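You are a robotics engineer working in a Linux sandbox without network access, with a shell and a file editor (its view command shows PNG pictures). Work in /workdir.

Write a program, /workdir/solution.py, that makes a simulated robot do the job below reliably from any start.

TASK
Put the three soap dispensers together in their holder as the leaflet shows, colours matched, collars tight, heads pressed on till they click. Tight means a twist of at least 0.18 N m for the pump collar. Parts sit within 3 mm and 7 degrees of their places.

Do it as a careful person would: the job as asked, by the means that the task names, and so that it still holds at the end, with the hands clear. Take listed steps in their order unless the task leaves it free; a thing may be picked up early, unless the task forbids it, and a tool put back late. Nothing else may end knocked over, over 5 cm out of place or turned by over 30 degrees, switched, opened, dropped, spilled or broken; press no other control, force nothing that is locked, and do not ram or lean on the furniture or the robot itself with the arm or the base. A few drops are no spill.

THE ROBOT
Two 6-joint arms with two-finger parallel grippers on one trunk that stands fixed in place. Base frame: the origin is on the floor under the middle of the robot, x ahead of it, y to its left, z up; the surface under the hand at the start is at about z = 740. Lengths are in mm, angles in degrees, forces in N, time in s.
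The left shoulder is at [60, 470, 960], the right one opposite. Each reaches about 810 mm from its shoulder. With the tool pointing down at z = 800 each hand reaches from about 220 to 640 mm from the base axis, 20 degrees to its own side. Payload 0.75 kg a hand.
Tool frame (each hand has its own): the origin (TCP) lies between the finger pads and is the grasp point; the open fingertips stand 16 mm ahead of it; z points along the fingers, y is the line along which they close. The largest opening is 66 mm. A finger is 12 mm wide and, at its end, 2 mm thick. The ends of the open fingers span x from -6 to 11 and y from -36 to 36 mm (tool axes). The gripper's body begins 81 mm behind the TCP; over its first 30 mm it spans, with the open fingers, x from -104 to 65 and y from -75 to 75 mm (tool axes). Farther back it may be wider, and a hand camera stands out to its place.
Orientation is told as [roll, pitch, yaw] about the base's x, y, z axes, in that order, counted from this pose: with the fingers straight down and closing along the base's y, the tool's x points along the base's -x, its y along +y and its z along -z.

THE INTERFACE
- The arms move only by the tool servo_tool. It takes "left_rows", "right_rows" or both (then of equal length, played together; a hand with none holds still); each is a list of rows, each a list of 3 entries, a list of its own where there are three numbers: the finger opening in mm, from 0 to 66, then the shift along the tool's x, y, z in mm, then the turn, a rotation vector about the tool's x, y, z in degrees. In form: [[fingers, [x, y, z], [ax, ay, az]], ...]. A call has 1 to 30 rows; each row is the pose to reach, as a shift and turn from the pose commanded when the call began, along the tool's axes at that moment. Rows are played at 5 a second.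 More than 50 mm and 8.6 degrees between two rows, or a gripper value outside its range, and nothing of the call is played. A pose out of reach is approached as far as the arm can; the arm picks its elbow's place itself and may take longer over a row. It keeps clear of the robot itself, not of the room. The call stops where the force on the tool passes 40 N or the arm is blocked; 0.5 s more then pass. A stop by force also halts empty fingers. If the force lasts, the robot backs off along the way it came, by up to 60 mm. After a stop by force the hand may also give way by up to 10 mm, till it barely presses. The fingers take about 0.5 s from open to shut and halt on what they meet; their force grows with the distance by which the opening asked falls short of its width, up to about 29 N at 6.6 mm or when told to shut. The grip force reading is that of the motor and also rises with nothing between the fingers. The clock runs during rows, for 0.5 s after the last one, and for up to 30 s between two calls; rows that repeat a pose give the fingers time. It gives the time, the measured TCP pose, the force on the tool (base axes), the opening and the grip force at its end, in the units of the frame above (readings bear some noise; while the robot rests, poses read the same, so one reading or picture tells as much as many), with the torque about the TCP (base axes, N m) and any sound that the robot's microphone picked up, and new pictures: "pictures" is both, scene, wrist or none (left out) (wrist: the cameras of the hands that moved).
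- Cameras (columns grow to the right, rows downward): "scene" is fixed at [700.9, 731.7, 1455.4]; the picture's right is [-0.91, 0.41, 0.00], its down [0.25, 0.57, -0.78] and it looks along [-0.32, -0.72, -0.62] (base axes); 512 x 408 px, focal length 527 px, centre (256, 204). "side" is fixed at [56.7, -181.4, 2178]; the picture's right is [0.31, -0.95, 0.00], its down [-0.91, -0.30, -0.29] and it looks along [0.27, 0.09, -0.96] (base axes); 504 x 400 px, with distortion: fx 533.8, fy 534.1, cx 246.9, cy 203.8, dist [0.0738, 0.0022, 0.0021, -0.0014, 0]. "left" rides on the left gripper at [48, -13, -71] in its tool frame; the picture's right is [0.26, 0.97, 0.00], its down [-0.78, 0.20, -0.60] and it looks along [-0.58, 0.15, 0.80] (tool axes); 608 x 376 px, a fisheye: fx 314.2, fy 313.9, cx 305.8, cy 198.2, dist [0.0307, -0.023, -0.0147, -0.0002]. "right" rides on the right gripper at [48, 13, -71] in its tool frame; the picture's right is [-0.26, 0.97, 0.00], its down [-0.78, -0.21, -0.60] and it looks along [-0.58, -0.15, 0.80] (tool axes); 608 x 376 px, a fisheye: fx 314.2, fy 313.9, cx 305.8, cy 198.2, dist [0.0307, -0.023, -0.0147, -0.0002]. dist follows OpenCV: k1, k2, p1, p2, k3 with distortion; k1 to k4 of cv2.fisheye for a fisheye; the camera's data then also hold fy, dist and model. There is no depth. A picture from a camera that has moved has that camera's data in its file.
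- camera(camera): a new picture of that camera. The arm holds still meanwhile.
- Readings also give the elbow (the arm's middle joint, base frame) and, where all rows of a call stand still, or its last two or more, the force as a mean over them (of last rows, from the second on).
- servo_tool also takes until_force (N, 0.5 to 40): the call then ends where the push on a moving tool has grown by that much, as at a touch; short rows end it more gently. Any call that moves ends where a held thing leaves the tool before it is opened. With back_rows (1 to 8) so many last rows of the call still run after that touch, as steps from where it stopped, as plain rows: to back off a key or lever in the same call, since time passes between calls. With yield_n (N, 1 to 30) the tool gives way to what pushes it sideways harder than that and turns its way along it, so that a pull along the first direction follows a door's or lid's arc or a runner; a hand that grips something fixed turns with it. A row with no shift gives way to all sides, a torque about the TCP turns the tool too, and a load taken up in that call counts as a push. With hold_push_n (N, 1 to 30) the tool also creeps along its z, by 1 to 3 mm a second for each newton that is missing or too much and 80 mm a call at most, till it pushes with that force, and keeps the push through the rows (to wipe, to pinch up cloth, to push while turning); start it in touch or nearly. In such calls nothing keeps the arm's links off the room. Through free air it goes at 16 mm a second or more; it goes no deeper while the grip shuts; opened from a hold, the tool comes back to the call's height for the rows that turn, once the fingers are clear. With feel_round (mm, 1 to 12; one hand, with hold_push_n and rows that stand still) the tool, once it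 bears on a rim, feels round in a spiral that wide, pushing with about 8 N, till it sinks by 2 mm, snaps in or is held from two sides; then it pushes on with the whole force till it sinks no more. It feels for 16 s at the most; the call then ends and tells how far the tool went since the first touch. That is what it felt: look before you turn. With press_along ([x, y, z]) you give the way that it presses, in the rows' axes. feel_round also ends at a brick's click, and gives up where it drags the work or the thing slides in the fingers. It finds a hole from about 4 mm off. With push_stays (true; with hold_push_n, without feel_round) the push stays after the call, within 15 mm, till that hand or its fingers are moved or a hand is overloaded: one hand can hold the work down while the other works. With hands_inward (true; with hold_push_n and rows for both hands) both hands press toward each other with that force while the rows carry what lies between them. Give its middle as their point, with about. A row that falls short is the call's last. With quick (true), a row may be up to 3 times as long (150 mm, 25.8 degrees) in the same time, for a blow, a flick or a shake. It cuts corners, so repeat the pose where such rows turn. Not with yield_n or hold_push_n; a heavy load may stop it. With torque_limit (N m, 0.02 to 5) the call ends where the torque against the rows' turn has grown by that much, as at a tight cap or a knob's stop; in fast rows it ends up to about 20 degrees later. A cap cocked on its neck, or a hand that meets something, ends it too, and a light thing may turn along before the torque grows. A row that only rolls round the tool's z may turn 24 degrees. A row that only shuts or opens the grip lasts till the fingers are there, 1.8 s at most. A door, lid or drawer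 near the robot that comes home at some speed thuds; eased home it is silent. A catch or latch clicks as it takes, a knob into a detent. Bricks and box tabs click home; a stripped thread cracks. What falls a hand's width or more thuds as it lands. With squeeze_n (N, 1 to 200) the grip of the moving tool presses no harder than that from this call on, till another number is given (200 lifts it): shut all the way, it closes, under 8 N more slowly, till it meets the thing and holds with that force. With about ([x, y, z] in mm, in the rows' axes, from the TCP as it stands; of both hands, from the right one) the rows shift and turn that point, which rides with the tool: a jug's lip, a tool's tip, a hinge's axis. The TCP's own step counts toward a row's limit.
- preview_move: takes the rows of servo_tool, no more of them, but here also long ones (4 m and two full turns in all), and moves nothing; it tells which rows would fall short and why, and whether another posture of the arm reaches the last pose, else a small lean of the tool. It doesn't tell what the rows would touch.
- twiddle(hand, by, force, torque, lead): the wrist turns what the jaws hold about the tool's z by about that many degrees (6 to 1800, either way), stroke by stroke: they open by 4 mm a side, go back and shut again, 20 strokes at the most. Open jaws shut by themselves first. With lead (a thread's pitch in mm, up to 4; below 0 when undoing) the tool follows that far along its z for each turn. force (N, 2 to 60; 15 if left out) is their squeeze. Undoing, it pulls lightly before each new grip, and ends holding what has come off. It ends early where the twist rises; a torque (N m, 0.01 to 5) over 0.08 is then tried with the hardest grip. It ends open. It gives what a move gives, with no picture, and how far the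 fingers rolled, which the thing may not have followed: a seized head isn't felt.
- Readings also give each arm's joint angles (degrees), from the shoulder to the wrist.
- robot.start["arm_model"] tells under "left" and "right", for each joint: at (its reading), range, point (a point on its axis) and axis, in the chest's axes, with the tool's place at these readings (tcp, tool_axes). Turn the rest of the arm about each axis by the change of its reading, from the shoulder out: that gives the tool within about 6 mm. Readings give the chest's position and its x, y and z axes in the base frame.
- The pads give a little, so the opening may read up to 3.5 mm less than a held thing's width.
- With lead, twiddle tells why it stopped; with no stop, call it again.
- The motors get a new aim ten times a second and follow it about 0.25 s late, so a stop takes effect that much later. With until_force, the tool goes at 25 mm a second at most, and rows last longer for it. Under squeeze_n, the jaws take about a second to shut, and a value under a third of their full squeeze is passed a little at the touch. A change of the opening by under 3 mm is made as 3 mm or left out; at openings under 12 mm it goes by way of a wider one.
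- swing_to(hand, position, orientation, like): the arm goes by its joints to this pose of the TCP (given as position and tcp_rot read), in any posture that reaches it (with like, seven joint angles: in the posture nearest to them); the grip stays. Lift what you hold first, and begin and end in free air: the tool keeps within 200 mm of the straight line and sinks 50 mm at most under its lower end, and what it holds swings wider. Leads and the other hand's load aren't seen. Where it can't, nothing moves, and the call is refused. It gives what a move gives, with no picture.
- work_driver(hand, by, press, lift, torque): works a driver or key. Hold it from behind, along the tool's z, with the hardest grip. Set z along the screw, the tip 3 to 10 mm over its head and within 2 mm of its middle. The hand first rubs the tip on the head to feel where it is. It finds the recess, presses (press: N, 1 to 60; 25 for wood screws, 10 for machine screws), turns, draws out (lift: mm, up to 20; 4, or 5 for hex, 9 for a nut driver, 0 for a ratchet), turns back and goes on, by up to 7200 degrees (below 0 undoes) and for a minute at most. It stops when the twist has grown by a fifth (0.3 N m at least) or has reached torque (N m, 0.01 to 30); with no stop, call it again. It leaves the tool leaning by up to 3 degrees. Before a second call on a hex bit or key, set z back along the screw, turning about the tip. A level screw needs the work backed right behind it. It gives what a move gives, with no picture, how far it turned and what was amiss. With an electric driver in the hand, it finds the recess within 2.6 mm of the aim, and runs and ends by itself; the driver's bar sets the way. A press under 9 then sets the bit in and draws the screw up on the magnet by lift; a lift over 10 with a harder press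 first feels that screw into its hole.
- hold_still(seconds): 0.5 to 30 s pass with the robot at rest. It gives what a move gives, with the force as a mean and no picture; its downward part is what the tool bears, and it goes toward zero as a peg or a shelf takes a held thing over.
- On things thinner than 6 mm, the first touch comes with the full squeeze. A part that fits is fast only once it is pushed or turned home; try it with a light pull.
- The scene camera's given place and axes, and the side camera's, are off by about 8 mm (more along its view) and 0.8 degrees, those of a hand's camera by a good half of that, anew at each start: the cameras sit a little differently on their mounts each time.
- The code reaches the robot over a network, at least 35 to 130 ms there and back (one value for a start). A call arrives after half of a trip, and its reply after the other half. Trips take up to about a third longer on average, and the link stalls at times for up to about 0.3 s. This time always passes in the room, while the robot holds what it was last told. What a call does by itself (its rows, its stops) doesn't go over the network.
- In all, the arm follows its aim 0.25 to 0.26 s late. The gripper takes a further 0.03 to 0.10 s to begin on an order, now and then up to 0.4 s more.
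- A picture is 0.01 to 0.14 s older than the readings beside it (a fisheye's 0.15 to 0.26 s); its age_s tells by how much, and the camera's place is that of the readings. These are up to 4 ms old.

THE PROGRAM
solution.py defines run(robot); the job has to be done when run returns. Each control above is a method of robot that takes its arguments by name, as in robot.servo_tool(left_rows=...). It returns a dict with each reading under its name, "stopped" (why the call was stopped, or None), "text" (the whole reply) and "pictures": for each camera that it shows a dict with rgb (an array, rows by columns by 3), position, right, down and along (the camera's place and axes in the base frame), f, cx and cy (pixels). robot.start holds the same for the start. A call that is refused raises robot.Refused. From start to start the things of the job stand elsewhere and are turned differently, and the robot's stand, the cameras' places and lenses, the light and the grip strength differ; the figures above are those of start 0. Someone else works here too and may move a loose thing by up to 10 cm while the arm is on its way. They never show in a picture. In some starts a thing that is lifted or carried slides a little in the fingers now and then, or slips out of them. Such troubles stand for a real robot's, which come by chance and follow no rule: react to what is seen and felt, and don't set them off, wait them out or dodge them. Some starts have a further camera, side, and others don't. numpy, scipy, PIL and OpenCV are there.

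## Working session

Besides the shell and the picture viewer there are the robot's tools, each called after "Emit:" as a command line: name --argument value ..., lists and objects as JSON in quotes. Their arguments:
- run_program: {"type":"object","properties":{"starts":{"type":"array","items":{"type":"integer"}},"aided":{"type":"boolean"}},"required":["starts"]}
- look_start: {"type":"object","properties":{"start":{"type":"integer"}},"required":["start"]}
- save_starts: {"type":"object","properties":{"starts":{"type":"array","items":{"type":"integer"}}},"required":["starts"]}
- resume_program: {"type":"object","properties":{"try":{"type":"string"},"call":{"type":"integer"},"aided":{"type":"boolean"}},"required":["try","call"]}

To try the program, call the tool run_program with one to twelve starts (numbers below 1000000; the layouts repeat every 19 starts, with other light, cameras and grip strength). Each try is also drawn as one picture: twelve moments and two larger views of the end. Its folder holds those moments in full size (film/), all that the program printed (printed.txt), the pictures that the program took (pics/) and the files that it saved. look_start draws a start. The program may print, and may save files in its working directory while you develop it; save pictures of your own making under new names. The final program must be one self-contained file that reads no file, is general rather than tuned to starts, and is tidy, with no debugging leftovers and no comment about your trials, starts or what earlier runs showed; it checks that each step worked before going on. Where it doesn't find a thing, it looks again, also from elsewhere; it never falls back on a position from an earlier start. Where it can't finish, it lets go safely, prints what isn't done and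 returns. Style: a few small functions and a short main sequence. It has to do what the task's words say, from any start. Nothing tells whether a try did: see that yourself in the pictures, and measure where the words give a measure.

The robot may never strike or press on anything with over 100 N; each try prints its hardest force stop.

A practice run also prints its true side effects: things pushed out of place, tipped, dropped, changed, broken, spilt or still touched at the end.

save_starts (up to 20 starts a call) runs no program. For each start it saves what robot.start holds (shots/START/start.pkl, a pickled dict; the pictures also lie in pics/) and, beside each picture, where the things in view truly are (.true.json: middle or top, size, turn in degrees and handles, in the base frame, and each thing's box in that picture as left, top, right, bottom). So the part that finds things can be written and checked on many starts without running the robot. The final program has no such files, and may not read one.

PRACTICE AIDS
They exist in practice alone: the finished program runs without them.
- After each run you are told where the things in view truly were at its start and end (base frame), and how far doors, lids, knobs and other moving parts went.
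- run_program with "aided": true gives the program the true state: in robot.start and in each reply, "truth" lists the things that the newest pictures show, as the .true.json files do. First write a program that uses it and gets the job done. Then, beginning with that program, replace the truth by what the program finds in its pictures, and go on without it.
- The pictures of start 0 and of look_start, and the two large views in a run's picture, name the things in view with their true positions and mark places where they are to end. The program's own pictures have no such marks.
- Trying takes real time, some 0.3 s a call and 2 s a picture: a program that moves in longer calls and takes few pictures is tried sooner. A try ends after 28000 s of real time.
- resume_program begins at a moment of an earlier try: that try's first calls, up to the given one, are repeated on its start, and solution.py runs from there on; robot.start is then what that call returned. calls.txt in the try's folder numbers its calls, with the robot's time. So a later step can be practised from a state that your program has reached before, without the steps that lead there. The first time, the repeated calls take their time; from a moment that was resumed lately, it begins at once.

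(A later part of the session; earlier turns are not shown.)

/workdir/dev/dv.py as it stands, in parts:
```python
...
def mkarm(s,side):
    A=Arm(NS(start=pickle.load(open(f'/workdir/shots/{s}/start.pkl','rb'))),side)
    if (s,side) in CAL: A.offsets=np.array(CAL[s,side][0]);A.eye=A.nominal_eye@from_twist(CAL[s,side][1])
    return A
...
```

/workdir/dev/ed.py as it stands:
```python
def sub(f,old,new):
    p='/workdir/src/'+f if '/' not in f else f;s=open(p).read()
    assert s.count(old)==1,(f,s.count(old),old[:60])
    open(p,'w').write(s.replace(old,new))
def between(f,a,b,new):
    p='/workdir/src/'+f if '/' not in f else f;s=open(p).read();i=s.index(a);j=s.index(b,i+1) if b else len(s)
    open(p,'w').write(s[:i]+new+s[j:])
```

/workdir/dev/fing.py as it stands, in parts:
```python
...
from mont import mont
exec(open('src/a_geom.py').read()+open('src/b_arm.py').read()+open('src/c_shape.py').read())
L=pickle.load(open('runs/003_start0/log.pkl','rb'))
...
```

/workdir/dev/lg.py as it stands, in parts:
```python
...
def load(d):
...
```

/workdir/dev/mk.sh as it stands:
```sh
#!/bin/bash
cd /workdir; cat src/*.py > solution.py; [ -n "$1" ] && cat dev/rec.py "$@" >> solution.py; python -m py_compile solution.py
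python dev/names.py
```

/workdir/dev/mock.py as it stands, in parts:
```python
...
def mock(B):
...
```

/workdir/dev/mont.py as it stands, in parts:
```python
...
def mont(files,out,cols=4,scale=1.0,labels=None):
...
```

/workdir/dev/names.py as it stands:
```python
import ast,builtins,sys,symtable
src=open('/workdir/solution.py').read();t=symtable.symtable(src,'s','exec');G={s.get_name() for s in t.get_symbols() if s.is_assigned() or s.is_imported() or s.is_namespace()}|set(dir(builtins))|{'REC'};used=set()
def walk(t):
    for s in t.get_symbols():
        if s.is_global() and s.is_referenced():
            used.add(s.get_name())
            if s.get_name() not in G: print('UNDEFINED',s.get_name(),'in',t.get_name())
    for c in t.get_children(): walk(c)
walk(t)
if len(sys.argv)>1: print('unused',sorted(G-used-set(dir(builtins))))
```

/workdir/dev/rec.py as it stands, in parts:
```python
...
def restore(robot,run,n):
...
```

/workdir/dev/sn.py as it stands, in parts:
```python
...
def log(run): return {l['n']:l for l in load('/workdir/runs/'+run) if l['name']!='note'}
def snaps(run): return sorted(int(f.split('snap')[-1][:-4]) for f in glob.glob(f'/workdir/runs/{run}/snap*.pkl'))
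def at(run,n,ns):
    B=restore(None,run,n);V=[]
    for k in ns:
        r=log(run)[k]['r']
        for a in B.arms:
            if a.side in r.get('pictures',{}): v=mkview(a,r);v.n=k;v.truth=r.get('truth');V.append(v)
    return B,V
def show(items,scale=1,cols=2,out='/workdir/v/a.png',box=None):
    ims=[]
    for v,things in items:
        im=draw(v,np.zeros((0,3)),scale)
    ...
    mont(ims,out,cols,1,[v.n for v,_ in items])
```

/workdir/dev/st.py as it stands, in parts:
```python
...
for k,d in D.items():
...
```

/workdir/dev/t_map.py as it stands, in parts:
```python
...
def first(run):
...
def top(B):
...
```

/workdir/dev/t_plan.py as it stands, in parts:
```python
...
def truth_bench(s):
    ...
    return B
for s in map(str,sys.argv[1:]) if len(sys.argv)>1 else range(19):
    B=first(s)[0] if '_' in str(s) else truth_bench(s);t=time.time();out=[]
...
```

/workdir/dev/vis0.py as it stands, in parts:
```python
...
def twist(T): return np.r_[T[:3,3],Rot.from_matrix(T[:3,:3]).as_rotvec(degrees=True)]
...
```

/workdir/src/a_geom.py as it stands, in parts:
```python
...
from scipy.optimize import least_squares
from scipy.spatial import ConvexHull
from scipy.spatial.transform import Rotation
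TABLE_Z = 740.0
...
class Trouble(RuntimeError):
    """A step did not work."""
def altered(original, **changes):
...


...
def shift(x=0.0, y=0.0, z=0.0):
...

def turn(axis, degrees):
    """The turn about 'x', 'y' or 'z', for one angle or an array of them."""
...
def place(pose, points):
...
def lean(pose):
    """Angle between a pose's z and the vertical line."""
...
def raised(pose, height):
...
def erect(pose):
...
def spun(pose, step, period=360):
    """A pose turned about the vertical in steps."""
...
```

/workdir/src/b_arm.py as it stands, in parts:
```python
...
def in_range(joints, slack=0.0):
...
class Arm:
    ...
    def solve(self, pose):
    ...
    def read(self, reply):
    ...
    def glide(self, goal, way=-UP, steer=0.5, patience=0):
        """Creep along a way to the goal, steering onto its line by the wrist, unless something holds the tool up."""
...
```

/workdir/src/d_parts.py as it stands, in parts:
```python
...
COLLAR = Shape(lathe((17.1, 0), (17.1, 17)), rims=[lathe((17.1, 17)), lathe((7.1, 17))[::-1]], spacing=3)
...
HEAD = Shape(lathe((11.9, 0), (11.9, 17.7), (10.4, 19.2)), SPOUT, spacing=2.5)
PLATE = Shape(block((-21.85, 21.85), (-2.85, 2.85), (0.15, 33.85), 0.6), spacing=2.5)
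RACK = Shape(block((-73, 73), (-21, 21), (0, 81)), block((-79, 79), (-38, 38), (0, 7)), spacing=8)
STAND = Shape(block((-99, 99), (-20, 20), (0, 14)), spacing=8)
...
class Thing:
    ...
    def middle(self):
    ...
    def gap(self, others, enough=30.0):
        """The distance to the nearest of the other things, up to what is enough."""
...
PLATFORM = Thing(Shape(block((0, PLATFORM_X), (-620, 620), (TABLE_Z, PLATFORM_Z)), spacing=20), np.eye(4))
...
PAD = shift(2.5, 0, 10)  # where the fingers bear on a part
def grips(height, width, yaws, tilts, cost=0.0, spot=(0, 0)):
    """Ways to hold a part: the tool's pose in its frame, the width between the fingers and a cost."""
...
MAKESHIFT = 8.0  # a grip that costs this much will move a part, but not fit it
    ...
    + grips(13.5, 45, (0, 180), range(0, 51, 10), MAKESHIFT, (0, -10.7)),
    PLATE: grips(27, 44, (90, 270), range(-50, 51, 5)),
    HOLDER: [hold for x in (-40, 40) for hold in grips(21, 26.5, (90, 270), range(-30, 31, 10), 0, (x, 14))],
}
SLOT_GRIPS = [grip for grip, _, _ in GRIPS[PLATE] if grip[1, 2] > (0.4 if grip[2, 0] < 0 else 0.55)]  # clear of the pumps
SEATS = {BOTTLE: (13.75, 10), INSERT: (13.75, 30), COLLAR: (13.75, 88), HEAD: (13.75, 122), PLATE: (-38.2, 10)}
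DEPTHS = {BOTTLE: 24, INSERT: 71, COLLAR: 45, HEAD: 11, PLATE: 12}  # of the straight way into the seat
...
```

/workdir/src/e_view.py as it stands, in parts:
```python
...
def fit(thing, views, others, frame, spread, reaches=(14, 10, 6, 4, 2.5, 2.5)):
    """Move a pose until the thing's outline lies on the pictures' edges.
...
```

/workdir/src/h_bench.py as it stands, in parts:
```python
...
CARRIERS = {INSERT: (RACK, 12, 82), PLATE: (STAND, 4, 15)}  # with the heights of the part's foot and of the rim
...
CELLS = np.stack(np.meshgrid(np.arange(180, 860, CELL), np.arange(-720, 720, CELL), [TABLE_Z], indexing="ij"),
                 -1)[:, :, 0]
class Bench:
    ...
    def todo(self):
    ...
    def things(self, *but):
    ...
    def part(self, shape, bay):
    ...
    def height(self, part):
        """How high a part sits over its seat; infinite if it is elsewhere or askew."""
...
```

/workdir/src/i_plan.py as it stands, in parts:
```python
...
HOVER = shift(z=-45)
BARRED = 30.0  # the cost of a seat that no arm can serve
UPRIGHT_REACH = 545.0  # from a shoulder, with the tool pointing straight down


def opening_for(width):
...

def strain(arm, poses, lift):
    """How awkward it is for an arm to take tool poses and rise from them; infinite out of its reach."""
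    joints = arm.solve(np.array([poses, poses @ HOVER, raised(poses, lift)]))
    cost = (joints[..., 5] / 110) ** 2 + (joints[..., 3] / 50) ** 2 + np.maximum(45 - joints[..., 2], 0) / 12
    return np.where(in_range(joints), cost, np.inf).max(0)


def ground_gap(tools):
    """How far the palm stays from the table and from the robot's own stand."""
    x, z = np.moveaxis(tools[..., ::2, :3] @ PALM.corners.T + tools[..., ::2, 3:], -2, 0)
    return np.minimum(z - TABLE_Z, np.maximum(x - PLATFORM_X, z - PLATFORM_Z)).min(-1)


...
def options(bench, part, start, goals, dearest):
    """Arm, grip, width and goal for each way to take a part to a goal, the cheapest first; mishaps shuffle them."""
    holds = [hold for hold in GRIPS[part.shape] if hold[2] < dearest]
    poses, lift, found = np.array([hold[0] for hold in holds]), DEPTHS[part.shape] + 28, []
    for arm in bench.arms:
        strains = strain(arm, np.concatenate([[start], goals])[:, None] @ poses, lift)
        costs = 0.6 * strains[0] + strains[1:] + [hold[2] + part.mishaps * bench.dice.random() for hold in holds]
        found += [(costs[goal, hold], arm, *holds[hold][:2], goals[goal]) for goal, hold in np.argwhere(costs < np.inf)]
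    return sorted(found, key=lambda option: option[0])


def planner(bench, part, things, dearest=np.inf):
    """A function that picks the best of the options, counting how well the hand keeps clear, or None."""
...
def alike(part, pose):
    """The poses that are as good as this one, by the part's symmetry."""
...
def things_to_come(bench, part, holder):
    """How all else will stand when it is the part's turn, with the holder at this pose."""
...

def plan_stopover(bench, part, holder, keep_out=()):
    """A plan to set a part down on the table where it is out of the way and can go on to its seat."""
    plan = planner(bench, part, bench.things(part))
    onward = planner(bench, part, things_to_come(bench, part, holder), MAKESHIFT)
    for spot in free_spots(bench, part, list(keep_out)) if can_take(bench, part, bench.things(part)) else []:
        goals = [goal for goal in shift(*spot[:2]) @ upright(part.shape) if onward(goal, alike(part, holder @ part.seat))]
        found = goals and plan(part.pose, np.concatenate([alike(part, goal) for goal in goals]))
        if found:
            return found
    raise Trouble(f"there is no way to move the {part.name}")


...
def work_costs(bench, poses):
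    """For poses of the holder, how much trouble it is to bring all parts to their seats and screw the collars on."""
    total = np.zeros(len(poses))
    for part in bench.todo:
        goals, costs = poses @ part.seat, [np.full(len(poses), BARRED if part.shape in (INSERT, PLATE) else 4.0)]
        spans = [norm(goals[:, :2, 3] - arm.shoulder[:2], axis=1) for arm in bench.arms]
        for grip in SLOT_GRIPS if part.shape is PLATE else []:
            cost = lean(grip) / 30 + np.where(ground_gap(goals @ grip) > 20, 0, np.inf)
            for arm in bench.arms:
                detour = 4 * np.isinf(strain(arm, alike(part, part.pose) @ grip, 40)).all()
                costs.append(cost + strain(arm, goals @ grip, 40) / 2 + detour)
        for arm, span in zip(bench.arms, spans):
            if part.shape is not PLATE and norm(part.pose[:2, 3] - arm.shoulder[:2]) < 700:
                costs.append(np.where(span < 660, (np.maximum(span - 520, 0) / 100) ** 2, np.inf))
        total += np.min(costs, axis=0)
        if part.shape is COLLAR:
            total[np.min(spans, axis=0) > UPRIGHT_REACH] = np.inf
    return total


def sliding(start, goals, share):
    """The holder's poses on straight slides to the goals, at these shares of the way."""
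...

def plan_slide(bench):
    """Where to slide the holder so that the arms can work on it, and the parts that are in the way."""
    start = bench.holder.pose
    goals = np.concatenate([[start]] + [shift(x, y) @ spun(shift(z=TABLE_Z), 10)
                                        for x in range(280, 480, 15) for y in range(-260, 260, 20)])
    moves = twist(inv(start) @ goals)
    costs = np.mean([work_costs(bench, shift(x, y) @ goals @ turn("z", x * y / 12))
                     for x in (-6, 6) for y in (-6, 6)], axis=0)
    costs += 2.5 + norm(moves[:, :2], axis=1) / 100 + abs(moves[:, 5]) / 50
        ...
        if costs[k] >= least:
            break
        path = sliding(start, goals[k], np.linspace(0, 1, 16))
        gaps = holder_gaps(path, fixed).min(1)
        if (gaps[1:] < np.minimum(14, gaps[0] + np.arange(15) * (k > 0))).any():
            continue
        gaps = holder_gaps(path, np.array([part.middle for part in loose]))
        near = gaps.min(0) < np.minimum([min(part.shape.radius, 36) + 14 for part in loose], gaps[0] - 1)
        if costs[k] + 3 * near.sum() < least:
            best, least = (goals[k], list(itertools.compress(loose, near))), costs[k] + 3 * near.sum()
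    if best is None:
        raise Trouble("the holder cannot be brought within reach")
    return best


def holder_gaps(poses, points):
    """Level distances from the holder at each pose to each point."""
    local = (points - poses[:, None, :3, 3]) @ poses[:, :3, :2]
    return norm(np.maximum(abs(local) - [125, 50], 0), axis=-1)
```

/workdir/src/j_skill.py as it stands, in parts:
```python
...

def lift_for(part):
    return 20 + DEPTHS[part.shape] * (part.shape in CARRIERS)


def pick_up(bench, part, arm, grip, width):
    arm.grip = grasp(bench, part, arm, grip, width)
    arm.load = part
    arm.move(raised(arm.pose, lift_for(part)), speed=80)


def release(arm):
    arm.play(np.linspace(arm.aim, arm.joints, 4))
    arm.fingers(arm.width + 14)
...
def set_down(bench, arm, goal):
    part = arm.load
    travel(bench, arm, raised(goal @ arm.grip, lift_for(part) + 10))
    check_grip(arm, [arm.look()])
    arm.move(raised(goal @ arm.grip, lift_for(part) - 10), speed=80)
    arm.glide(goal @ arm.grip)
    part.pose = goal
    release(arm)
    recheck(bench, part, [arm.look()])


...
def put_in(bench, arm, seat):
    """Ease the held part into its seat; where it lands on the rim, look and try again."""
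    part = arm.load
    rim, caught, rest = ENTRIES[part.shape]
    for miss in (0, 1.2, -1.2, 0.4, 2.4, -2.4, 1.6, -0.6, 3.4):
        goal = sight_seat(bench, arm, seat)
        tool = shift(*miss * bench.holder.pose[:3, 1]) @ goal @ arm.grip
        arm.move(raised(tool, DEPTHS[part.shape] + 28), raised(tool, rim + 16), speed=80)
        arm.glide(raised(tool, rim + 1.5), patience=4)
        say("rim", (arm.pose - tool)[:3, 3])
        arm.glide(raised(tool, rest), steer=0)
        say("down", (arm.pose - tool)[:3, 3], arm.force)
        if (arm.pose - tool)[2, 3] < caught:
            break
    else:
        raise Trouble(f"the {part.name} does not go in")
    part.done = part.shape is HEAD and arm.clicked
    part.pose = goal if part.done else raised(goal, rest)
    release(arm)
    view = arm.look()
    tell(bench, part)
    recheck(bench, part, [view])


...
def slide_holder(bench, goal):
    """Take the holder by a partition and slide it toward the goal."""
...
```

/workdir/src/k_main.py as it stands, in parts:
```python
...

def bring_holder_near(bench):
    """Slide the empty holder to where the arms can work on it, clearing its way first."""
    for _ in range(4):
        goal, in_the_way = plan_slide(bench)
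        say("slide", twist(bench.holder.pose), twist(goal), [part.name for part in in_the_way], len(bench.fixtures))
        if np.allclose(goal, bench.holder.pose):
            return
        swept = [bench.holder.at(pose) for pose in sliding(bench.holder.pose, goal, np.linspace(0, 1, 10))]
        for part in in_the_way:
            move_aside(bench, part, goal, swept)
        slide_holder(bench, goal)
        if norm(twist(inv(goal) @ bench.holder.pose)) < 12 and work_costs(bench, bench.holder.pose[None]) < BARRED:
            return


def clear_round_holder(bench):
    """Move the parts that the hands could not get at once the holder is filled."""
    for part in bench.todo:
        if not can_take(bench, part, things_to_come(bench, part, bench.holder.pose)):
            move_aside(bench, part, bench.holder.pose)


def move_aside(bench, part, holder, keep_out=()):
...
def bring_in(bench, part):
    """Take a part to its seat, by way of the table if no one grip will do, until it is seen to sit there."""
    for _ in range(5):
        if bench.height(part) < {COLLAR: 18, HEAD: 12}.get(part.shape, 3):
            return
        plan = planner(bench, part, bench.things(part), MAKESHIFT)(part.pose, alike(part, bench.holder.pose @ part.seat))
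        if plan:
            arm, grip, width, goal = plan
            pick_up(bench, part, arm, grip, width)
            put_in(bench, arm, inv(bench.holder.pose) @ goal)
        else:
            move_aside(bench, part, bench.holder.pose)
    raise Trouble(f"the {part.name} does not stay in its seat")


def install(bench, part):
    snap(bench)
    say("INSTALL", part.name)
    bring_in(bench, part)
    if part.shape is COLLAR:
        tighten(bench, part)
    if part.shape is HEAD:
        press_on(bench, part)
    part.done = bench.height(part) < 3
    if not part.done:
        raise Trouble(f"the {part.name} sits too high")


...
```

```bash
cd /workdir; cat > /tmp/a.py <<'E'
exec(open('/workdir/dev/sn.py').read())
run='023_start18'
print([ (k,list(l['r']['pictures'])) for k,l in log(run).items() if 883<k<920 and l['r'].get('pictures')])
B,V=at(run,883,[896,898])
arm=V[-1].arm;p=B.part(PLATE,'orange')
plan=planner(B,p,B.things(p),MAKESHIFT)(p.pose,alike(p,B.holder.pose@p.seat));arm.grip=plan[1];arm.load=p
print(lean(plan[1]),plan[1][:3,:3])
pad,held=arm.pose@PAD,inv(arm.grip@PAD)
views=[altered(v,motors=arm.motors,in_hand=v.in_hand[:2]) for v in V]
for sw in (-6,0,6,12):
    pose,share=fit(p.at(pad@turn('y',sw)@held),views,[],pad,(3,1,3,2,4,4),(20,14,10,6,4,2.5,2.5));print(sw,twist(inv(pad)@pose@inv(held)),share)
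show([(v,[p.at(pad@held),p.at(pad@shift(.8,.6,.3)@turn('y',5.8)@held)]) for v in views],3,2,box=(200,130,420,330))
E
python /tmp/a.py
```

```text
[(886, ['left']), (896, ['left']), (898, ['left'])]
34.999999999999986 [[ 0.    1.    0.  ]
 [ 0.82 -0.    0.57]
 [ 0.57  0.   -0.82]]
-6 [ 0.43  0.54 -0.   -0.15  1.61 -1.01] 1.0
0 [ 0.57  0.58 -0.25 -0.07  1.67 -0.93] 1.0
6 [ 1.03  0.63 -0.33 -0.25  6.64 -0.97] 0.9912280701754386
12 [ 1.02  0.61 -0.32 -0.2   6.63 -0.94] 0.9912280701754386
```

View /workdir/v/a.png

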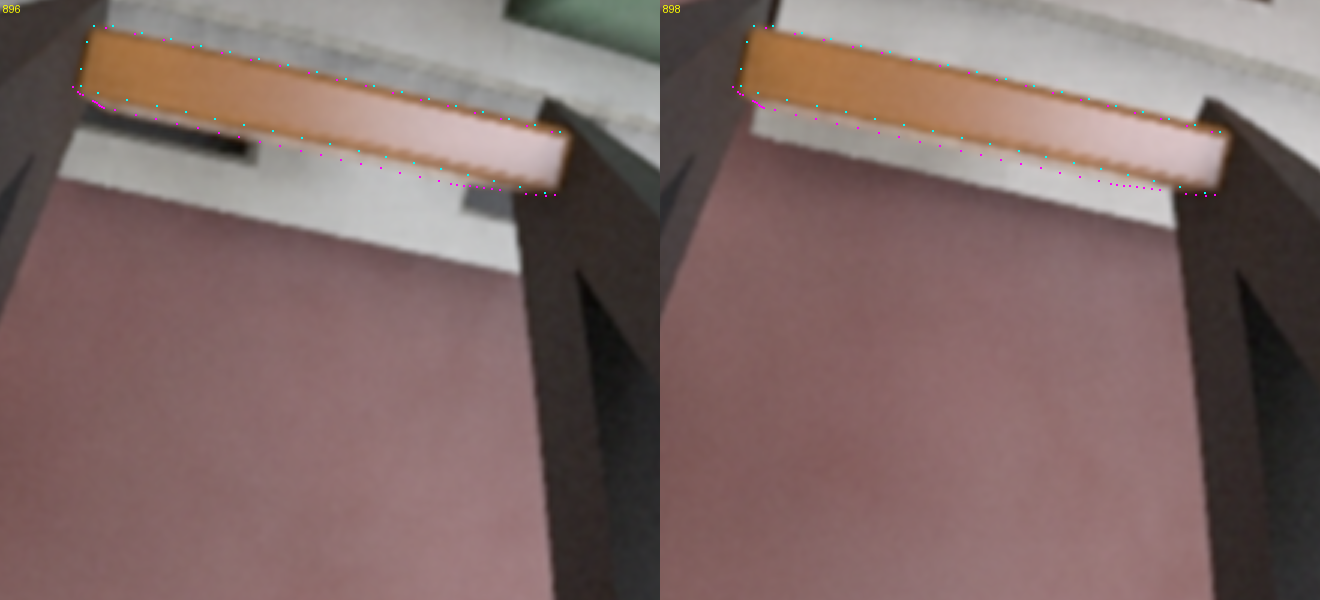

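```bash
cd /workdir; cat > /tmp/a.py <<'E'
exec(open('/workdir/dev/sn.py').read())
st=pickle.load(open('shots/0/start.pkl','rb'));print(st['arm_model']['right']['range'],st['arm_model']['right']['at'],st['right_joint angles'])
A=mkarm(0,'right');print(A.shoulder,A.motors)
def reach(h,t,slack,lift=30):
    g=grips(h,30,[0],[t])[0][0];best=0
    for r in range(600,820):
        T=shift(A.shoulder[0]+r,A.shoulder[1],740)@g
        q=A.solve(np.array([T,T@HOVER,raised(T,lift)]))
        if in_range(q,np.array(slack)).all(): best=(r,q[0][[1,2,4]].round().tolist(),round(ground_gap(T),1))
    return best
for h in (9.5,13,27,58,83):
  for t in (40,45,50,55,60):
    print(h,t,reach(h,t,[0]*6,73),reach(h,t,[0,1.5,6,0,10,0]))
E
python /tmp/a.py; python - <<'E'
import json,glob,numpy as np,collections
D=collections.defaultdict(list)
for s in range(19):
    T={}
    for f in glob.glob(f'/workdir/shots/{s}/pics/*.true.json'):
        for t in json.load(open(f))['things']: T[tuple(t['centre'])]=t
    for c,t in T.items(): D[t['name'].split()[-1]].append(round(min(np.hypot(c[0]-60,c[1]-y) for y in (470,-470))))
for k,v in D.items(): print(k,sorted(v)[-14:])
E
```

```text
[[-175.0, 175.0], [-104.0, 70.0], [0.0, 0.0], [2.0, 178.0], [-175.0, 175.0], [-105.0, 126.0], [-175.0, 175.0]] [41.65, 11.44, 0.0, 80.99, 0.1, 88.77, 41.22] [41.7, 11.4, 0.0, 81.0, 0.1, 88.8, 41.2]
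[  60.  -469.9  960.3] [41.64 11.43 81.05  0.07 88.66 41.24]
9.5 40 (714, [68.0, 43.0, 29.0], np.float64(28.4)) (718, [69.0, 40.0, 31.0], np.float64(28.4))
9.5 45 0 (727, [69.0, 42.0, 23.0], np.float64(19.8))
9.5 50 0 (734, [69.0, 45.0, 16.0], np.float64(11.0))
9.5 55 0 0
9.5 60 0 0
13 40 (715, [68.0, 42.0, 30.0], np.float64(31.9)) (719, [69.0, 39.0, 31.0], np.float64(31.9))
13 45 0 (728, [69.0, 42.0, 24.0], np.float64(23.3))
13 50 0 (736, [69.0, 44.0, 16.0], np.float64(14.5))
13 55 0 0
13 60 0 0
27 40 (720, [68.0, 39.0, 33.0], np.float64(45.9)) (723, [69.0, 37.0, 34.0], np.float64(45.9))
27 45 (729, [68.0, 42.0, 25.0], np.float64(37.3)) (733, [69.0, 39.0, 27.0], np.float64(37.3))
27 50 0 (741, [69.0, 42.0, 19.0], np.float64(28.5))
27 55 0 0
27 60 0 0
58 40 (727, [68.0, 34.0, 39.0], np.float64(76.9)) (730, [69.0, 31.0, 40.0], np.float64(76.9))
58 45 (738, [68.0, 36.0, 31.0], np.float64(68.3)) (742, [69.0, 32.0, 33.0], np.float64(68.3))
58 50 0 (751, [69.0, 35.0, 25.0], np.float64(59.5))
58 55 0 (758, [69.0, 38.0, 17.0], np.float64(50.7))
58 60 0 0
83 40 (723, [64.0, 37.0, 39.0], np.float64(101.9)) (733, [69.0, 26.0, 45.0], np.float64(101.9))
83 45 (738, [65.0, 36.0, 34.0], np.float64(93.3)) (746, [69.0, 28.0, 38.0], np.float64(93.3))
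83 50 (753, [68.0, 34.0, 28.0], np.float64(84.5)) (756, [69.0, 31.0, 30.0], np.float64(84.5))
83 55 0 (765, [69.0, 33.0, 22.0], np.float64(75.7))
83 60 0 0
holder [532, 534, 543, 543, 559, 577, 582, 585, 591, 600, 602, 617, 617, 620]
bottle [641, 644, 647, 647, 648, 648, 652, 677, 678, 681, 691, 693, 712, 723]
insert [506, 507, 509, 516, 519, 519, 520, 521, 531, 535, 540, 558, 558, 562]
plate [446, 456, 457, 458, 461, 466, 468, 474, 476, 487, 488, 497, 508, 517]
collar [568, 572, 574, 574, 581, 598, 605, 610, 617, 644, 668, 686, 696, 700]
head [531, 533, 540, 542, 563, 564, 583, 585, 593, 617, 645, 657, 677, 712]
```

```bash
cd /workdir; cp -r src /tmp/src_023; cat > /tmp/e.py <<'E'
exec(open('/workdir/dev/ed.py').read())
# plates: no grips from which the camera sees them edge on
sub('d_parts.py',"PLATE: grips(27, 44, (90, 270), range(-50, 51, 5)),","PLATE: grips(27, 44, (90, 270), range(-10, 51, 5)),  # tilted farther back, the camera sees it edge on")
sub('d_parts.py',"if grip[1, 2] > (0.4 if grip[2, 0] < 0 else 0.55)]","if grip[1, 2] > 0.4]")
# stretch
sub('i_plan.py','''UPRIGHT_REACH = 545.0  # from a shoulder, with the tool pointing straight down
''','''UPRIGHT_REACH = 545.0  # from a shoulder, with the tool pointing straight down
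STRETCH = np.array([0, 1.5, 3, 0, 9, 0])  # how far the joints may leave their range to fetch a far part
''')
between('i_plan.py','def strain(','def ground_gap(','''def lift_for(part):
    return 20 + DEPTHS[part.shape] * (part.shape in CARRIERS)


def strain(arm, poses, lift, slack=0.0):
    """How awkward it is for an arm to take tool poses and rise from them; infinite out of its reach."""
    joints = arm.solve(np.array([poses, poses @ HOVER, raised(poses, lift)]))
    cost = (joints[..., 5] / 110) ** 2 + (joints[..., 3] / 50) ** 2 + np.maximum(45 - joints[..., 2], 0) / 12
    return np.where(in_range(joints, slack), cost + MAKESHIFT * ~in_range(joints), np.inf).max(0)


''')
sub('j_skill.py','''def lift_for(part):
    return 20 + DEPTHS[part.shape] * (part.shape in CARRIERS)


''','')
sub('i_plan.py','''    poses, lift, found = np.array([hold[0] for hold in holds]), DEPTHS[part.shape] + 28, []
''','''    poses, found = np.array([hold[0] for hold in holds]), []
    lift, slack = (lift_for(part) + 10, STRETCH) if dearest > MAKESHIFT else (DEPTHS[part.shape] + 28, 0)
''')
sub('i_plan.py',"[:, None] @ poses, lift)\n        costs = 0.6","[:, None] @ poses, lift, slack)\n        costs = 0.6")
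# seats must be open
sub('i_plan.py','''def plan_stopover(''','''def seats_open(bench, holder):
    """Whether a hand can get at every seat, with the holder at this pose."""
    return all(planner(bench, part, things_to_come(bench, part, holder), MAKESHIFT)(seat, [seat])
               for part in bench.todo[::-1] for seat in [holder @ part.seat])


def plan_stopover(''')
sub('i_plan.py','''        if costs[k] + 3 * near.sum() < least:
''','''        if costs[k] + 3 * near.sum() < least and seats_open(bench, goals[k] @ shift(y=-10 * (k > 0))):
''')
sub('k_main.py','''        if norm(twist(inv(goal) @ bench.holder.pose)) < 12 and work_costs(bench, bench.holder.pose[None]) < BARRED:
            return
''','''        pose = bench.holder.pose
        if norm(twist(inv(goal) @ pose)) < 12 and work_costs(bench, pose[None]) < BARRED and seats_open(bench, pose):
            return
''')
# down to contact
sub('j_skill.py',"    arm.glide(goal @ arm.grip)\n","    arm.glide(raised(goal @ arm.grip, -2))\n")
sub('j_skill.py',"arm.glide(raised(tool, rest), steer=0)","arm.glide(raised(tool, rest - 3), steer=0)")
sub('k_main.py',"{COLLAR: 18, HEAD: 12}.get(part.shape, 3)","{COLLAR: 18, HEAD: 13}.get(part.shape, SEATED)")
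sub('k_main.py','''    part.done = bench.height(part) < 3
    if not part.done:
        raise Trouble(f"the {part.name} sits too high")
''','''    part.done = bench.height(part) < SEATED
    if not part.done:
        raise Trouble(f"the {part.name} sits too high")
    part.pose = raised(erect(part.pose), -bench.height(part))
''')
sub('k_main.py','''def bring_holder_near(''','''SEATED = 5.0  # a part that is seen to sit lower than this over its seat is in


def bring_holder_near(''')
E
python /tmp/e.py; dev/mk.sh /dev/null; (python dev/t_plan.py 0 1 2 3 4 5 6 7 8 > /tmp/p1.txt 2>&1 &  python dev/t_plan.py 9 10 11 12 13 14 15 16 17 18 > /tmp/p2.txt 2>&1; wait); cat /tmp/p1.txt /tmp/p2.txt
```

```text
0 [421. -76. -88.] [370. -80. 170.] 3 l40 l20 r0 r0 r0 r0 r0 r10 r0 r0 r0 r0 l30 l25 l25 7 s
1 [ 500. -125.   78.] [370. -80. 170.] 1 l40 l20 l10 r0 r0 r0 r0 r0 r0 r20>r0 l20 r0 l30 l25 l25 10 s
2 [410. -69. -92.] [ 385. -140. -100.] 1 l30 l40 l0>r10 r0 r0 r0 r0 r10 r0 r0 r0 r0 l25 l0>r25 l0>r20 9 s
3 [ 502.  -61. -172.] [370. -80. 170.] 2 l40 l30 l10 r0 r0 r0 r10 r0 r0 r0 r20 r0 l30 l0>l20 l20 9 s
4 [472.  11. -93.] [325. -40.  90.] 3 l20 l0 l0 r0 r0 r10 r0 r40 l0 r20 r0 r10 l0>r40 l5>r25 l25 10 s
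5 [412. -72.  -1.] [370. -80. 170.] 3 r40 l20 l10 r0 r0 r10 r0 r20 r0 r0 r0 r0 l30 l20 l25 8 s
6 [ 509.  -95. -119.] [370. -80. 170.] 0 l40 l20 l10 r0 r0 r0 r0 r0 r0 r0 r0 r0 l30 l25 l25 7 s
7 [ 347. -103.  -79.] [ 370. -120.  -80.] 0 l10 r20 l10>r40 r0 r0 r0 r0 r0 r0 r0 r10 r10 l25 l0>r20 l0>r20 8 s
8 [ 415. -134. -105.] [ 385. -140. -170.] 1 r10 l40 l30 r0 r0 r0 r0 r0 r10 r0 r0 r0 r0>l35 l25 l25 8 s
9 [454. -17. -88.] [355. -40. -90.] 3 l0 l10 l30 r20 r0 r0 l0 r20 r10 l0 l10 r0 l25 l0>l25 l5>r30 9 s
10 [458. -46. -92.] [370. -80. 170.] 3 r10 l20 r10 r0 r0 r0 r0 r0 r0 r0 r0 r0 l30 l25 l25 8 s
11 [ 509.   85. -112.] [ 400.  140. -100.] 1 AGAIN l0 l0 l0 l50 r40 r20 r0>l10 l30 r10>r20 r0>l10 r0>l10 r30>l20 l25 l15>l25 l25 13 s
12 [489.  23. -88.] [370. -80. 170.] 0 l40 l20 l10 r0 r0 r0 r20 r0 r0 r0 r30>r10 r50>r0 l30 l20 l25 9 s
13 [356. -34.  99.] [295. -40.  90.] 0 r20 l0 l0 r0 r0 r10 r30 r0 r0 r0 r0 r0 l0>r20 l0>r20 l25 9 s
14 [482.  20. -85.] [325.  40.  90.] 2 l30 l20 l0 r0 r10 r30 r0 r10 r20 r0 r30>r10 r30 l10>r25 l0>l25 l20 9 s
15 [432.  74. 174.] [295.  40.  90.] 2 l0 l0 r20 r0 r10 r20 l40 r0 r30 r0 l0 r10>r20 l5>r30 l25 l25 9 s
16 [ 464. -107.  -15.] [ 400. -160. -160.] 3 l50 l40 r40 r0 r0 r0 r0 r0 r0 r0 r0 r0 l35 l30 l25 9 s
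17 [417. -82. -55.] [370. -80. 170.] 0 l40 l40 l30 r0 r0 r0 r0 r0 r0 r0 r0 r0 l30 l25 l25 8 s
18 [498. -95. 122.] [370. -80. 170.] 2 l40 l20 l10 r0 r0 r0 r0 r0 r0 r10 l20 r0 l30 l25 l25 9 s
```

```bash
cd /workdir; cat > /tmp/a.py <<'E'
exec(open('/workdir/dev/sn.py').read())
import time
run='023_start13';S=snaps(run);print(S)
B=restore(None,run,S[0]);print(twist(B.holder.pose),seats_open(B,B.holder.pose));t=time.time();g,w=plan_slide(B);print(twist(g),[p.name for p in w],time.time()-t)
for n in S:
    B=restore(None,run,n);p=B.part(COLLAR,'blue')
    if 600<n<800:
        try: pl=plan_stopover(B,p,B.holder.pose);print(n,p.pose[:3,3],pl[0].side,lean(pl[1]),pl[3][:3,3])
        except Trouble as e: print(n,p.pose[:3,3],e,[norm((p.middle-a.shoulder)[:2]) for a in B.arms])
E
python /tmp/a.py; python dev/mock.py 023_start8 | tail -30
```

```text
[83, 126, 168, 205, 255, 307, 351, 461, 572, 615, 655, 695, 735, 777, 817, 865, 915, 955, 997, 1037, 1077, 1117, 1157, 1301]
[ 321.12 -137.8   740.11   -0.12    0.15   91.2 ] False
0 0 ASIDE collar (orange) [ 280. -280.  740.    0.    0.   15.]
36 51 INSTALL bottle (orange)
68 92 INSTALL bottle (green)
102 143 INSTALL bottle (blue)
136 190 INSTALL pump insert (orange)
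178 246 INSTALL pump insert (green)
217 293 INSTALL pump insert (blue)
257 342 INSTALL collar (orange)
344 478 INSTALL collar (green)
433 618 INSTALL collar (blue)
525 761 INSTALL pump head (orange)
555 806 INSTALL pump head (green)
586 856 INSTALL pump head (blue)
617 899 INSTALL name plate (orange)
617 899 ASIDE name plate (orange) [ 320.  -60.  740.   -0.   -0. -150.]
676 987 INSTALL name plate (green)
704 1029 INSTALL name plate (blue)
Not done: nothingTraceback (most recent call last):
  File "/tmp/a.py", line 4, in <module>
    B=restore(None,run,S[0]);print(twist(B.holder.pose),seats_open(B,B.holder.pose));t=time.time();g,w=plan_slide(B);print(twist(g),[p.name for p in w],time.time()-t)
                                                                                                       ~~~~~~~~~~^^^
  File "/workdir/src/i_plan.py", line 198, in plan_slide
    raise Trouble("the holder cannot be brought within reach")
Trouble: the holder cannot be brought within reach
```

```bash
cd /workdir; cat > /tmp/a.py <<'E'
exec(open('/workdir/dev/t_map.py').read())
exec(open('/workdir/dev/sn.py').read())
import time
run='023_start13';S=snaps(run)
B=restore(None,run,S[0]);print([(p.name,p.pose[:2,3].round()) for p in B.parts]);print([(f.middle.round(),round(f.shape.radius)) for f in B.fixtures.values()])
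so=seats_open;L=[]
def seats_open(b,h):
    L.append((twist(h)[[0,1,5]].round(),[part.name for part in b.todo if not planner(b,part,things_to_come(b,part,h),MAKESHIFT)(h@part.seat,[h@part.seat])]));return not L[-1][1]
try: print(twist(plan_slide(B)[0]))
except Trouble as e: print(e)
print(len(L));[print(l) for l in L[:15]]
mont([top(B)],'v/a.png',1,1,['13'])
E
python /tmp/a.py
```

```text
[('bottle (orange)', array([512., -20.])), ('bottle (green)', array([561., 288.])), ('bottle (blue)', array([496., 119.])), ('pump insert (orange)', array([ 422., -306.])), ('pump insert (green)', array([ 415., -351.])), ('pump insert (blue)', array([ 429., -262.])), ('collar (orange)', array([ 328., -413.])), ('collar (green)', array([ 580., -247.])), ('collar (blue)', array([599., -88.])), ('pump head (orange)', array([ 584., -431.])), ('pump head (green)', array([ 525., -377.])), ('pump head (blue)', array([ 507., -117.])), ('name plate (orange)', array([391., 170.])), ('name plate (green)', array([398., 302.])), ('name plate (blue)', array([395., 237.]))]
[(array([ 422., -306.,  780.]), 97), (array([394., 236., 747.]), 101), (array([825., -50., 868.]), 282)]
the holder cannot be brought within reach
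6
(array([ 321., -138.,   91.]), ['name plate (orange)'])
(array([350., -20.,  90.]), ['name plate (green)'])
(array([350., -60.,  90.]), ['name plate (blue)'])
(array([365., -42.,  80.]), ['name plate (blue)'])
(array([350., -40.,  90.]), ['name plate (green)', 'name plate (blue)'])
(array([365., -22.,  80.]), ['name plate (green)', 'name plate (blue)'])
```

View /workdir/v/a.png

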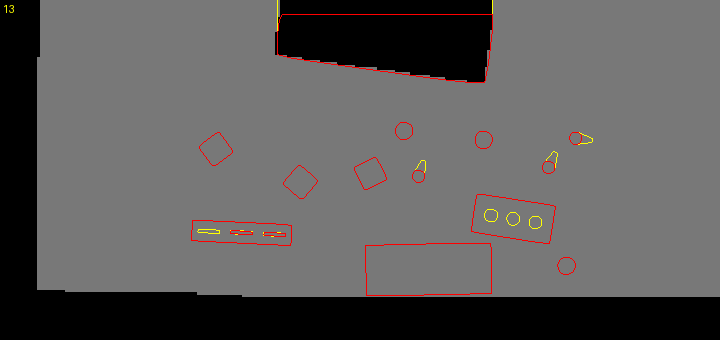

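```bash
cd /workdir; cat > /tmp/e.py <<'E'
exec(open('/workdir/dev/ed.py').read())
between('i_plan.py','def seats_open(','def plan_stopover(','''def slots_open(bench, holder):
    """Whether a hand can get at the name plates' slots, with the holder at this pose."""
    slots = {part: holder @ part.seat for part in bench.todo if part.shape is PLATE}
    return all(planner(bench, part, things_to_come(bench, part, holder), MAKESHIFT)(slot, [slot])
               for part, slot in slots.items())


''')
between('i_plan.py','def plan_slide(','def holder_gaps(','''def in_the_way(bench, path):
    """The loose parts that the holder would come too near on a path."""
    loose = [part for part in bench.todo if part.pose[2, 3] < TABLE_Z + 2 or part.shape not in CARRIERS]
    gaps = holder_gaps(path, np.array([part.middle for part in loose]))
    room = np.minimum([min(part.shape.radius, 36) + 14 for part in loose], gaps[0] - 1)
    return list(itertools.compress(loose, gaps.min(0) < room))


def plan_slide(bench):
    """A path for the holder to where the arms can work on it or, failing that, to where it has room to turn."""
    start = bench.holder.pose
    goals = np.concatenate([[start]] + [shift(x, y) @ spun(shift(z=TABLE_Z), 10)
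                                        for x in range(280, 480, 15) for y in range(-260, 260, 20)])
    fixed = np.concatenate([CELLS[ndimage.binary_dilation(bench.bare) & ~bench.bare][::2]]
                           + [place(thing.pose, thing.shape.points[::2]) for thing in bench.things()
                              if thing.shape in (RACK, STAND)])
    moves = twist(inv(start) @ goals)
    effort = 2.5 + norm(moves[:, :2], axis=1) / 100 + abs(moves[:, 5]) / 50
    work = np.mean([work_costs(bench, shift(x, y) @ goals @ turn("z", x * y / 12))
                    for x in (-6, 6) for y in (-6, 6)], axis=0)
    effort[0], work[0] = 0, work_costs(bench, goals[:1])[0]
    cramped = 200 - KDTree(fixed[:, :2]).query(goals[:, :2, 3])[0].clip(0, 160) / 2
    costs, best, least = effort + np.minimum(work, cramped), None, np.inf
    for k in np.argsort(costs):
        if costs[k] >= least:
            break
        path = sliding(start, goals[k], np.linspace(0, 1, 16))
        gaps = holder_gaps(path, fixed).min(1)
        if k and (gaps < np.minimum(14, gaps[0] + np.arange(16))).any():
            continue
        cost = costs[k] + 3 * len(in_the_way(bench, path))
        if cost < least and not slots_open(bench, goals[k] @ shift(y=-10 * (k > 0))):
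            cost += cramped[k] - min(work[k], cramped[k])
        if cost < least:
            best, least = path, cost
    return best


''')
sub('a_geom.py','import ConvexHull','import ConvexHull, KDTree')
between('k_main.py','def bring_holder_near(','def clear_round_holder(','''def bring_holder_near(bench):
    """Slide the empty holder to where the arms can work on it, clearing its way first."""
    for _ in range(5):
        path = plan_slide(bench)
        goal = path[-1]
        say("slide", twist(bench.holder.pose), twist(goal), [part.name for part in in_the_way(bench, path)], len(bench.fixtures))
        if np.allclose(goal, bench.holder.pose):
            return
        for part in in_the_way(bench, path):
            move_aside(bench, part, goal, [bench.holder.at(pose) for pose in path])
        slide_holder(bench, goal)
        pose = bench.holder.pose
        if norm(twist(inv(goal) @ pose)) < 12 and work_costs(bench, pose[None]) < BARRED and slots_open(bench, pose):
            return


''')
E
python /tmp/e.py; dev/mk.sh /dev/null
cat > dev/t_mock.py <<'E'
"""python dev/t_mock.py EDGE JITTER layouts.. : the whole job on the mock robot, from the true layouts (or a RUN's first snapshot)"""
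import sys
ARGS=sys.argv[1:];sys.argv=['x']
exec(open('/workdir/dev/mock.py').read())
exec(open('/workdir/dev/t_plan.py').read().split('for s in map')[0].split('\n',1)[1])
_close,_Bench=close_on,Bench
for s in ARGS[2:]:
    close_on,Bench=_close,_Bench;say=lambda *a:0;t=time.time();rng=np.random.default_rng([int(ARGS[1]),len(s),int(s.split('start')[-1])])
    if '_' in s:
        REC=NS(n=0,clock=0);B=restore(None,s,min(int(f.split('snap')[-1][:-4]) for f in glob.glob(f'runs/{s}/snap*.pkl')))
    else:
        B=truth_bench(s)
        if int(ARGS[1]):
            d=shift(*rng.uniform(-15,15,2))@shift(450)@turn('z',rng.uniform(-2,2))@shift(-450)
            for p in B.things(): p.pose=d@p.pose
            for p in rng.choice([B.holder]*4+[p for p in B.parts if p.shape not in CARRIERS],1):
                for _ in range(50):
                    q=shift(*rng.uniform(-70,70,2))@p.pose
                    if p.at(q).gap(B.things(p))>10 and 265<place(q,p.shape.points)[:,0].min() and place(q,p.shape.points)[:,0].max()<675: p.pose=q;break
        edge=min(int(ARGS[0]),min(place(p.pose,p.shape.points)[:,0].min() for p in B.things())-5);B.bare&=CELLS[...,0]>edge
    R=mock(B);out=[]
    def say(*a):
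        if a[0]=='slide': out.append(f'S{a[2][[0,1,5]].round()}'.replace('. ',' ').replace('.]',']').replace('  ',' '))
        if a[0]=='ASIDE': out.append(a[1].split(' (')[0].split()[-1][:2])
        if a[0]=='TROUBLE': out.append(f'!{a[1]}{a[2]}')
    Bench=lambda r:B;Recorder=lambda r:r;_print=print;print=lambda *a,**k:out.append(' '.join(a)) if a[0].startswith('Not') and a[1]!='nothing' else 0
    run(R);print=_print;print(s,*out,'|',round(R.clock),round(time.time()-t),'s',flush=True)
E
(python dev/t_mock.py 270 0 023_start13 0 1 2 3 4 5 6 7 8 > /tmp/p1.txt 2>&1 &  python dev/t_mock.py 270 0 9 10 11 12 13 14 15 16 17 18 > /tmp/p2.txt 2>&1; wait); cat /tmp/p1.txt /tmp/p2.txt | cut -c1-260
```

```text
023_start13 S[430 -60 40] bo S[325 -40 90] S[325 -40 90] S[325 -40 90] S[325 -40 90] pl pl | 1271 30 s
0 S[355 -40 -90] co he he pl | 1246 12 s
1 S[ 385 -120 180] he he | 1170 7 s
2 S[ 385 -140 -100] he S[ 385 -140 -100] S[ 385 -140 -100] S[ 385 -140 -100] bo pl pl | 1231 21 s
3 S[ 370 -120 -80] co co he he pl pl | 1254 9 s
4 S[340 -40 -90] co he S[ 370 -120 -80] he pl pl | 1244 14 s
5 S[ 415 -180  0] co he he pl pl pl | 1257 9 s
6 S[ 370 -120 -80] pl pl | 1112 8 s
7 S[ 370 -120 -80] pl pl | 1145 8 s
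8 S[ 385 -140 -90] bo pl pl | 1133 9 s
9 S[355 -40 -90] co he he pl pl | 1260 9 s
10 S[ 370 -120 -80] bo co co pl pl | 1208 9 s
11 S[ 400 140 -100] bo S[ 340 -120 -100] co co he he S[ 355 -120 -90] co he pl pl | 1482 23 s
12 S[355 -40 -90] bo co pl | 1189 9 s
13 S[430 -60 90] bo S[432 -56 90] he !there is no way to move the name plate (orange) !there is no way to move the name plate (orange) !there is no way to move the name plate (orange) !there is no way to move the name plate (orange) !there is no way to move th
14 S[355 40 -90] he S[ 370 -120 -90] co S[355 -40 -90] he pl pl | 1289 20 s
15 S[475 20 140] he S[ 385 -140 -100] bo co he he pl pl | 1337 15 s
16 S[ 400 -160 -90] he he pl pl | 1153 9 s
17 S[ 370 -120 -90] co he S[ 370 -120 -90] S[ 370 -120 -90] S[ 370 -120 -90] S[ 370 -120 -90] pl pl | 1235 25 s
18 S[ 400 -160 -160] he he he | 1176 8 s
```

```bash
cd /workdir; sed 's/        if a\[0\]==.ASIDE.: out/        if a[0]=="slide": _print(a[1],a[2],work_costs(B,B.holder.pose[None]),slots_open(B,B.holder.pose))\n&/' dev/t_mock.py > /tmp/tm.py; python /tmp/tm.py 270 0 17 2 13 023_start13 | cut -c1-200
```

```text
[417. -82. 740.   0.   0. -55.] [ 370. -120.  740.    0.    0.  -90.] [inf] True
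[ 377. -116.  740.   -0.   -0.  -90.] [ 370. -120.  740.   -0.   -0.  -90.] [inf] True
[ 377. -114.  740.   -0.   -0.  -90.] [ 370. -120.  740.   -0.   -0.  -90.] [inf] True
[ 377. -113.  740.   -0.   -0.  -90.] [ 370. -120.  740.    0.    0.  -90.] [inf] True
[ 376. -112.  740.   -0.   -0.  -90.] [ 370. -120.  740.   -0.   -0.  -90.] [inf] True
17 S[ 370 -120 -90] co he S[ 370 -120 -90] S[ 370 -120 -90] S[ 370 -120 -90] S[ 370 -120 -90] pl pl | 1235 23 s
[410. -69. 740.  -0.  -0. -92.] [ 385. -140.  740.   -0.   -0. -100.] [inf] True
[ 393. -135.  740.   -0.   -0. -100.] [ 385. -140.  740.   -0.   -0. -100.] [inf] True
[ 393. -134.  740.   -0.   -0. -100.] [ 385. -140.  740.   -0.   -0. -100.] [inf] True
[ 392. -133.  740.   -0.   -0. -100.] [ 385. -140.  740.   -0.   -0. -100.] [inf] True
2 S[ 385 -140 -100] he S[ 385 -140 -100] S[ 385 -140 -100] S[ 385 -140 -100] bo pl pl | 1231 19 s
[356. -34. 740.   0.   0.  99.] [430. -60. 740.   0.   0.  90.] [39.] False
[432. -56. 740.   0.   0.  90.] [432. -56. 740.   0.   0.  90.] [inf] False
13 S[430 -60 90] bo S[432 -56 90] he !there is no way to move the name plate (orange) !there is no way to move the name plate (orange) !there is no way to move the name plate (orange) !there is no way
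[ 321. -138.  740.   -0.    0.   91.] [430. -60. 740.   0.   0.  40.] [20.] False
[433. -56. 740.   0.   0.  40.] [325. -40. 740.   0.   0.  90.] [inf] False
[327. -36. 740.   0.   0.  90.] [325. -40. 740.   0.   0.  90.] [39.] True
[327. -36. 740.   0.   0.  90.] [325. -40. 740.   0.   0.  90.] [39.] True
[327. -37. 740.   0.   0.  90.] [325. -40. 740.   0.   0.  90.] [39.] True
023_start13 S[430 -60 40] bo S[325 -40 90] S[325 -40 90] S[325 -40 90] S[325 -40 90] pl pl | 1271 27 s
```

```bash
cd /workdir; cat > /tmp/e.py <<'E'
exec(open('/workdir/dev/ed.py').read())
between('i_plan.py','def plan_slide(','def holder_gaps(','''def plan_slide(bench):
    """A path for the holder to where the arms can work on it best."""
    start = bench.holder.pose
    goals = np.concatenate([[start]] + [shift(x, y) @ spun(shift(z=TABLE_Z), 10)
                                        for x in range(280, 480, 15) for y in range(-260, 260, 20)])
    moves = twist(inv(start) @ goals)
    costs = np.mean([work_costs(bench, shift(x, y) @ goals @ turn("z", x * y / 12))
                     for x in (-6, 6) for y in (-6, 6)], axis=0)
    costs += 2.5 + norm(moves[:, :2], axis=1) / 100 + abs(moves[:, 5]) / 50
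    costs[0] = work_costs(bench, goals[:1])[0]
    fixed = np.concatenate([place(thing.pose, thing.shape.points) for thing in [PLATFORM, *bench.fixtures.values()]])
    brink = CELLS[ndimage.binary_dilation(bench.bare) & ~bench.bare]
    best, least = None, np.inf
    for k in np.argsort(costs):
        if costs[k] >= least:
            break
        path = sliding(start, goals[k], np.linspace(0, 1, 16))
        if k and holder_gaps(path[-1:], brink).min() < 10:
            continue
        gaps = holder_gaps(path, fixed).min(1)
        cost = costs[k] + 3 * len(in_the_way(bench, path))
        if cost < least and (k == 0 or (gaps >= np.minimum(14, gaps[0] + np.arange(16))).all()):
            cost += BARRED * (not slots_open(bench, goals[k] @ shift(y=-10 * (k > 0))))
            if cost < least:
                best, least = path, cost
    if best is None:
        raise Trouble("the holder cannot be brought within reach")
    return best


''')
sub('a_geom.py','import ConvexHull, KDTree','import ConvexHull')
sub('i_plan.py','''            total[np.min(spans, axis=0) > UPRIGHT_REACH] = np.inf
''','''            excess = np.min(spans, axis=0) - UPRIGHT_REACH
            total += np.where(excess < 15, np.maximum(excess + 5, 0) / 3, np.inf)
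''')
sub('k_main.py',"if np.allclose(goal, bench.holder.pose):","if norm(twist(inv(goal) @ bench.holder.pose)) < 5:")
E
python /tmp/e.py; dev/mk.sh /dev/null
(python dev/t_mock.py 270 0 023_start13 0 1 2 3 4 5 6 7 8 > /tmp/p1.txt 2>&1 &  python dev/t_mock.py 270 0 9 10 11 12 13 14 15 16 17 18 > /tmp/p2.txt 2>&1; wait); cat /tmp/p1.txt /tmp/p2.txt | cut -c1-260
```

```text
023_start13 S[370 -40 -80] bo he pl | 1184 9 s
0 S[370 -40 -80] co he pl | 1218 14 s
1 S[ 385 -100 180] he he | 1146 8 s
2 S[370 -40 -80] he pl pl | 1161 8 s
3 S[370 -40 -80] co he pl pl | 1187 9 s
4 S[355 20 -90] co | 1128 8 s
5 S[370 -40 -80] co co pl | 1171 10 s
6 S[370 -60 -80] pl | 1141 12 s
7 S[ 370 -120 -80] pl pl | 1145 9 s
8 S[370 -40 -90] pl pl | 1217 12 s
9 S[370 -40 -80] co he he pl pl | 1258 8 s
10 S[370 -40 -90] bo co pl | 1189 9 s
11 S[ 370  40 -100] S[ 370 -20 -110] he he he | 1209 14 s
12 S[370 -40 -80] bo co co pl | 1213 10 s
13 S[370 -40 -90] bo pl | 1169 8 s
14 S[355 20 -90] he pl | 1158 9 s
15 S[370 -40 -90] bo co he he pl | 1231 11 s
16 S[ 415 -160 -160] co he he bo | 1178 8 s
17 S[370 -40 -80] he pl | 1137 8 s
18 S[ 385 -100 180] he he he | 1202 8 s
```

```bash
cd /workdir; A=$(seq 0 18); (for j in 1 3; do python dev/t_mock.py 270 $j $A; done > /tmp/p1.txt 2>&1 & for j in 2 4; do python dev/t_mock.py 240 $j $A; done > /tmp/p2.txt 2>&1; wait); cat /tmp/p1.txt /tmp/p2.txt | wc -l; cat /tmp/p1.txt /tmp/p2.txt | grep -E '!|Not|S.*S|Error' | cut -c1-220
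```

```text
76
11 S[ 370  40 -100] S[ 370 -20 -110] co he he he | 1248 12 s
11 S[ 385  60 -110] S[ 370 -20 -110] he he he | 1213 13 s
14 S[ 340 -160  90] co he S[ 341 -154  90] bo pl pl pl | 1363 12 s
4 S[310 -20 90] bo co S[310 -20 90] S[310 -20 90] pl pl | 1287 16 s
11 S[ 370  40 -100] S[ 370 -20 -110] he he | 1180 13 s
14 S[310 20 90] he S[310 20 90] S[310 20 90] S[310 20 90] S[310 20 90] he pl pl | 1306 25 s
11 S[ 385  60 -110] S[ 370 -20 -110] he he he | 1203 13 s
```

```bash
cd /workdir
dev/mk.sh /dev/null; python dev/mock.py 023_start8 | tail -2
```

```text
703 1068 ASIDE name plate (blue) [ 280. -100.  740.    0.    0.   15.]
Not done: nothing
```

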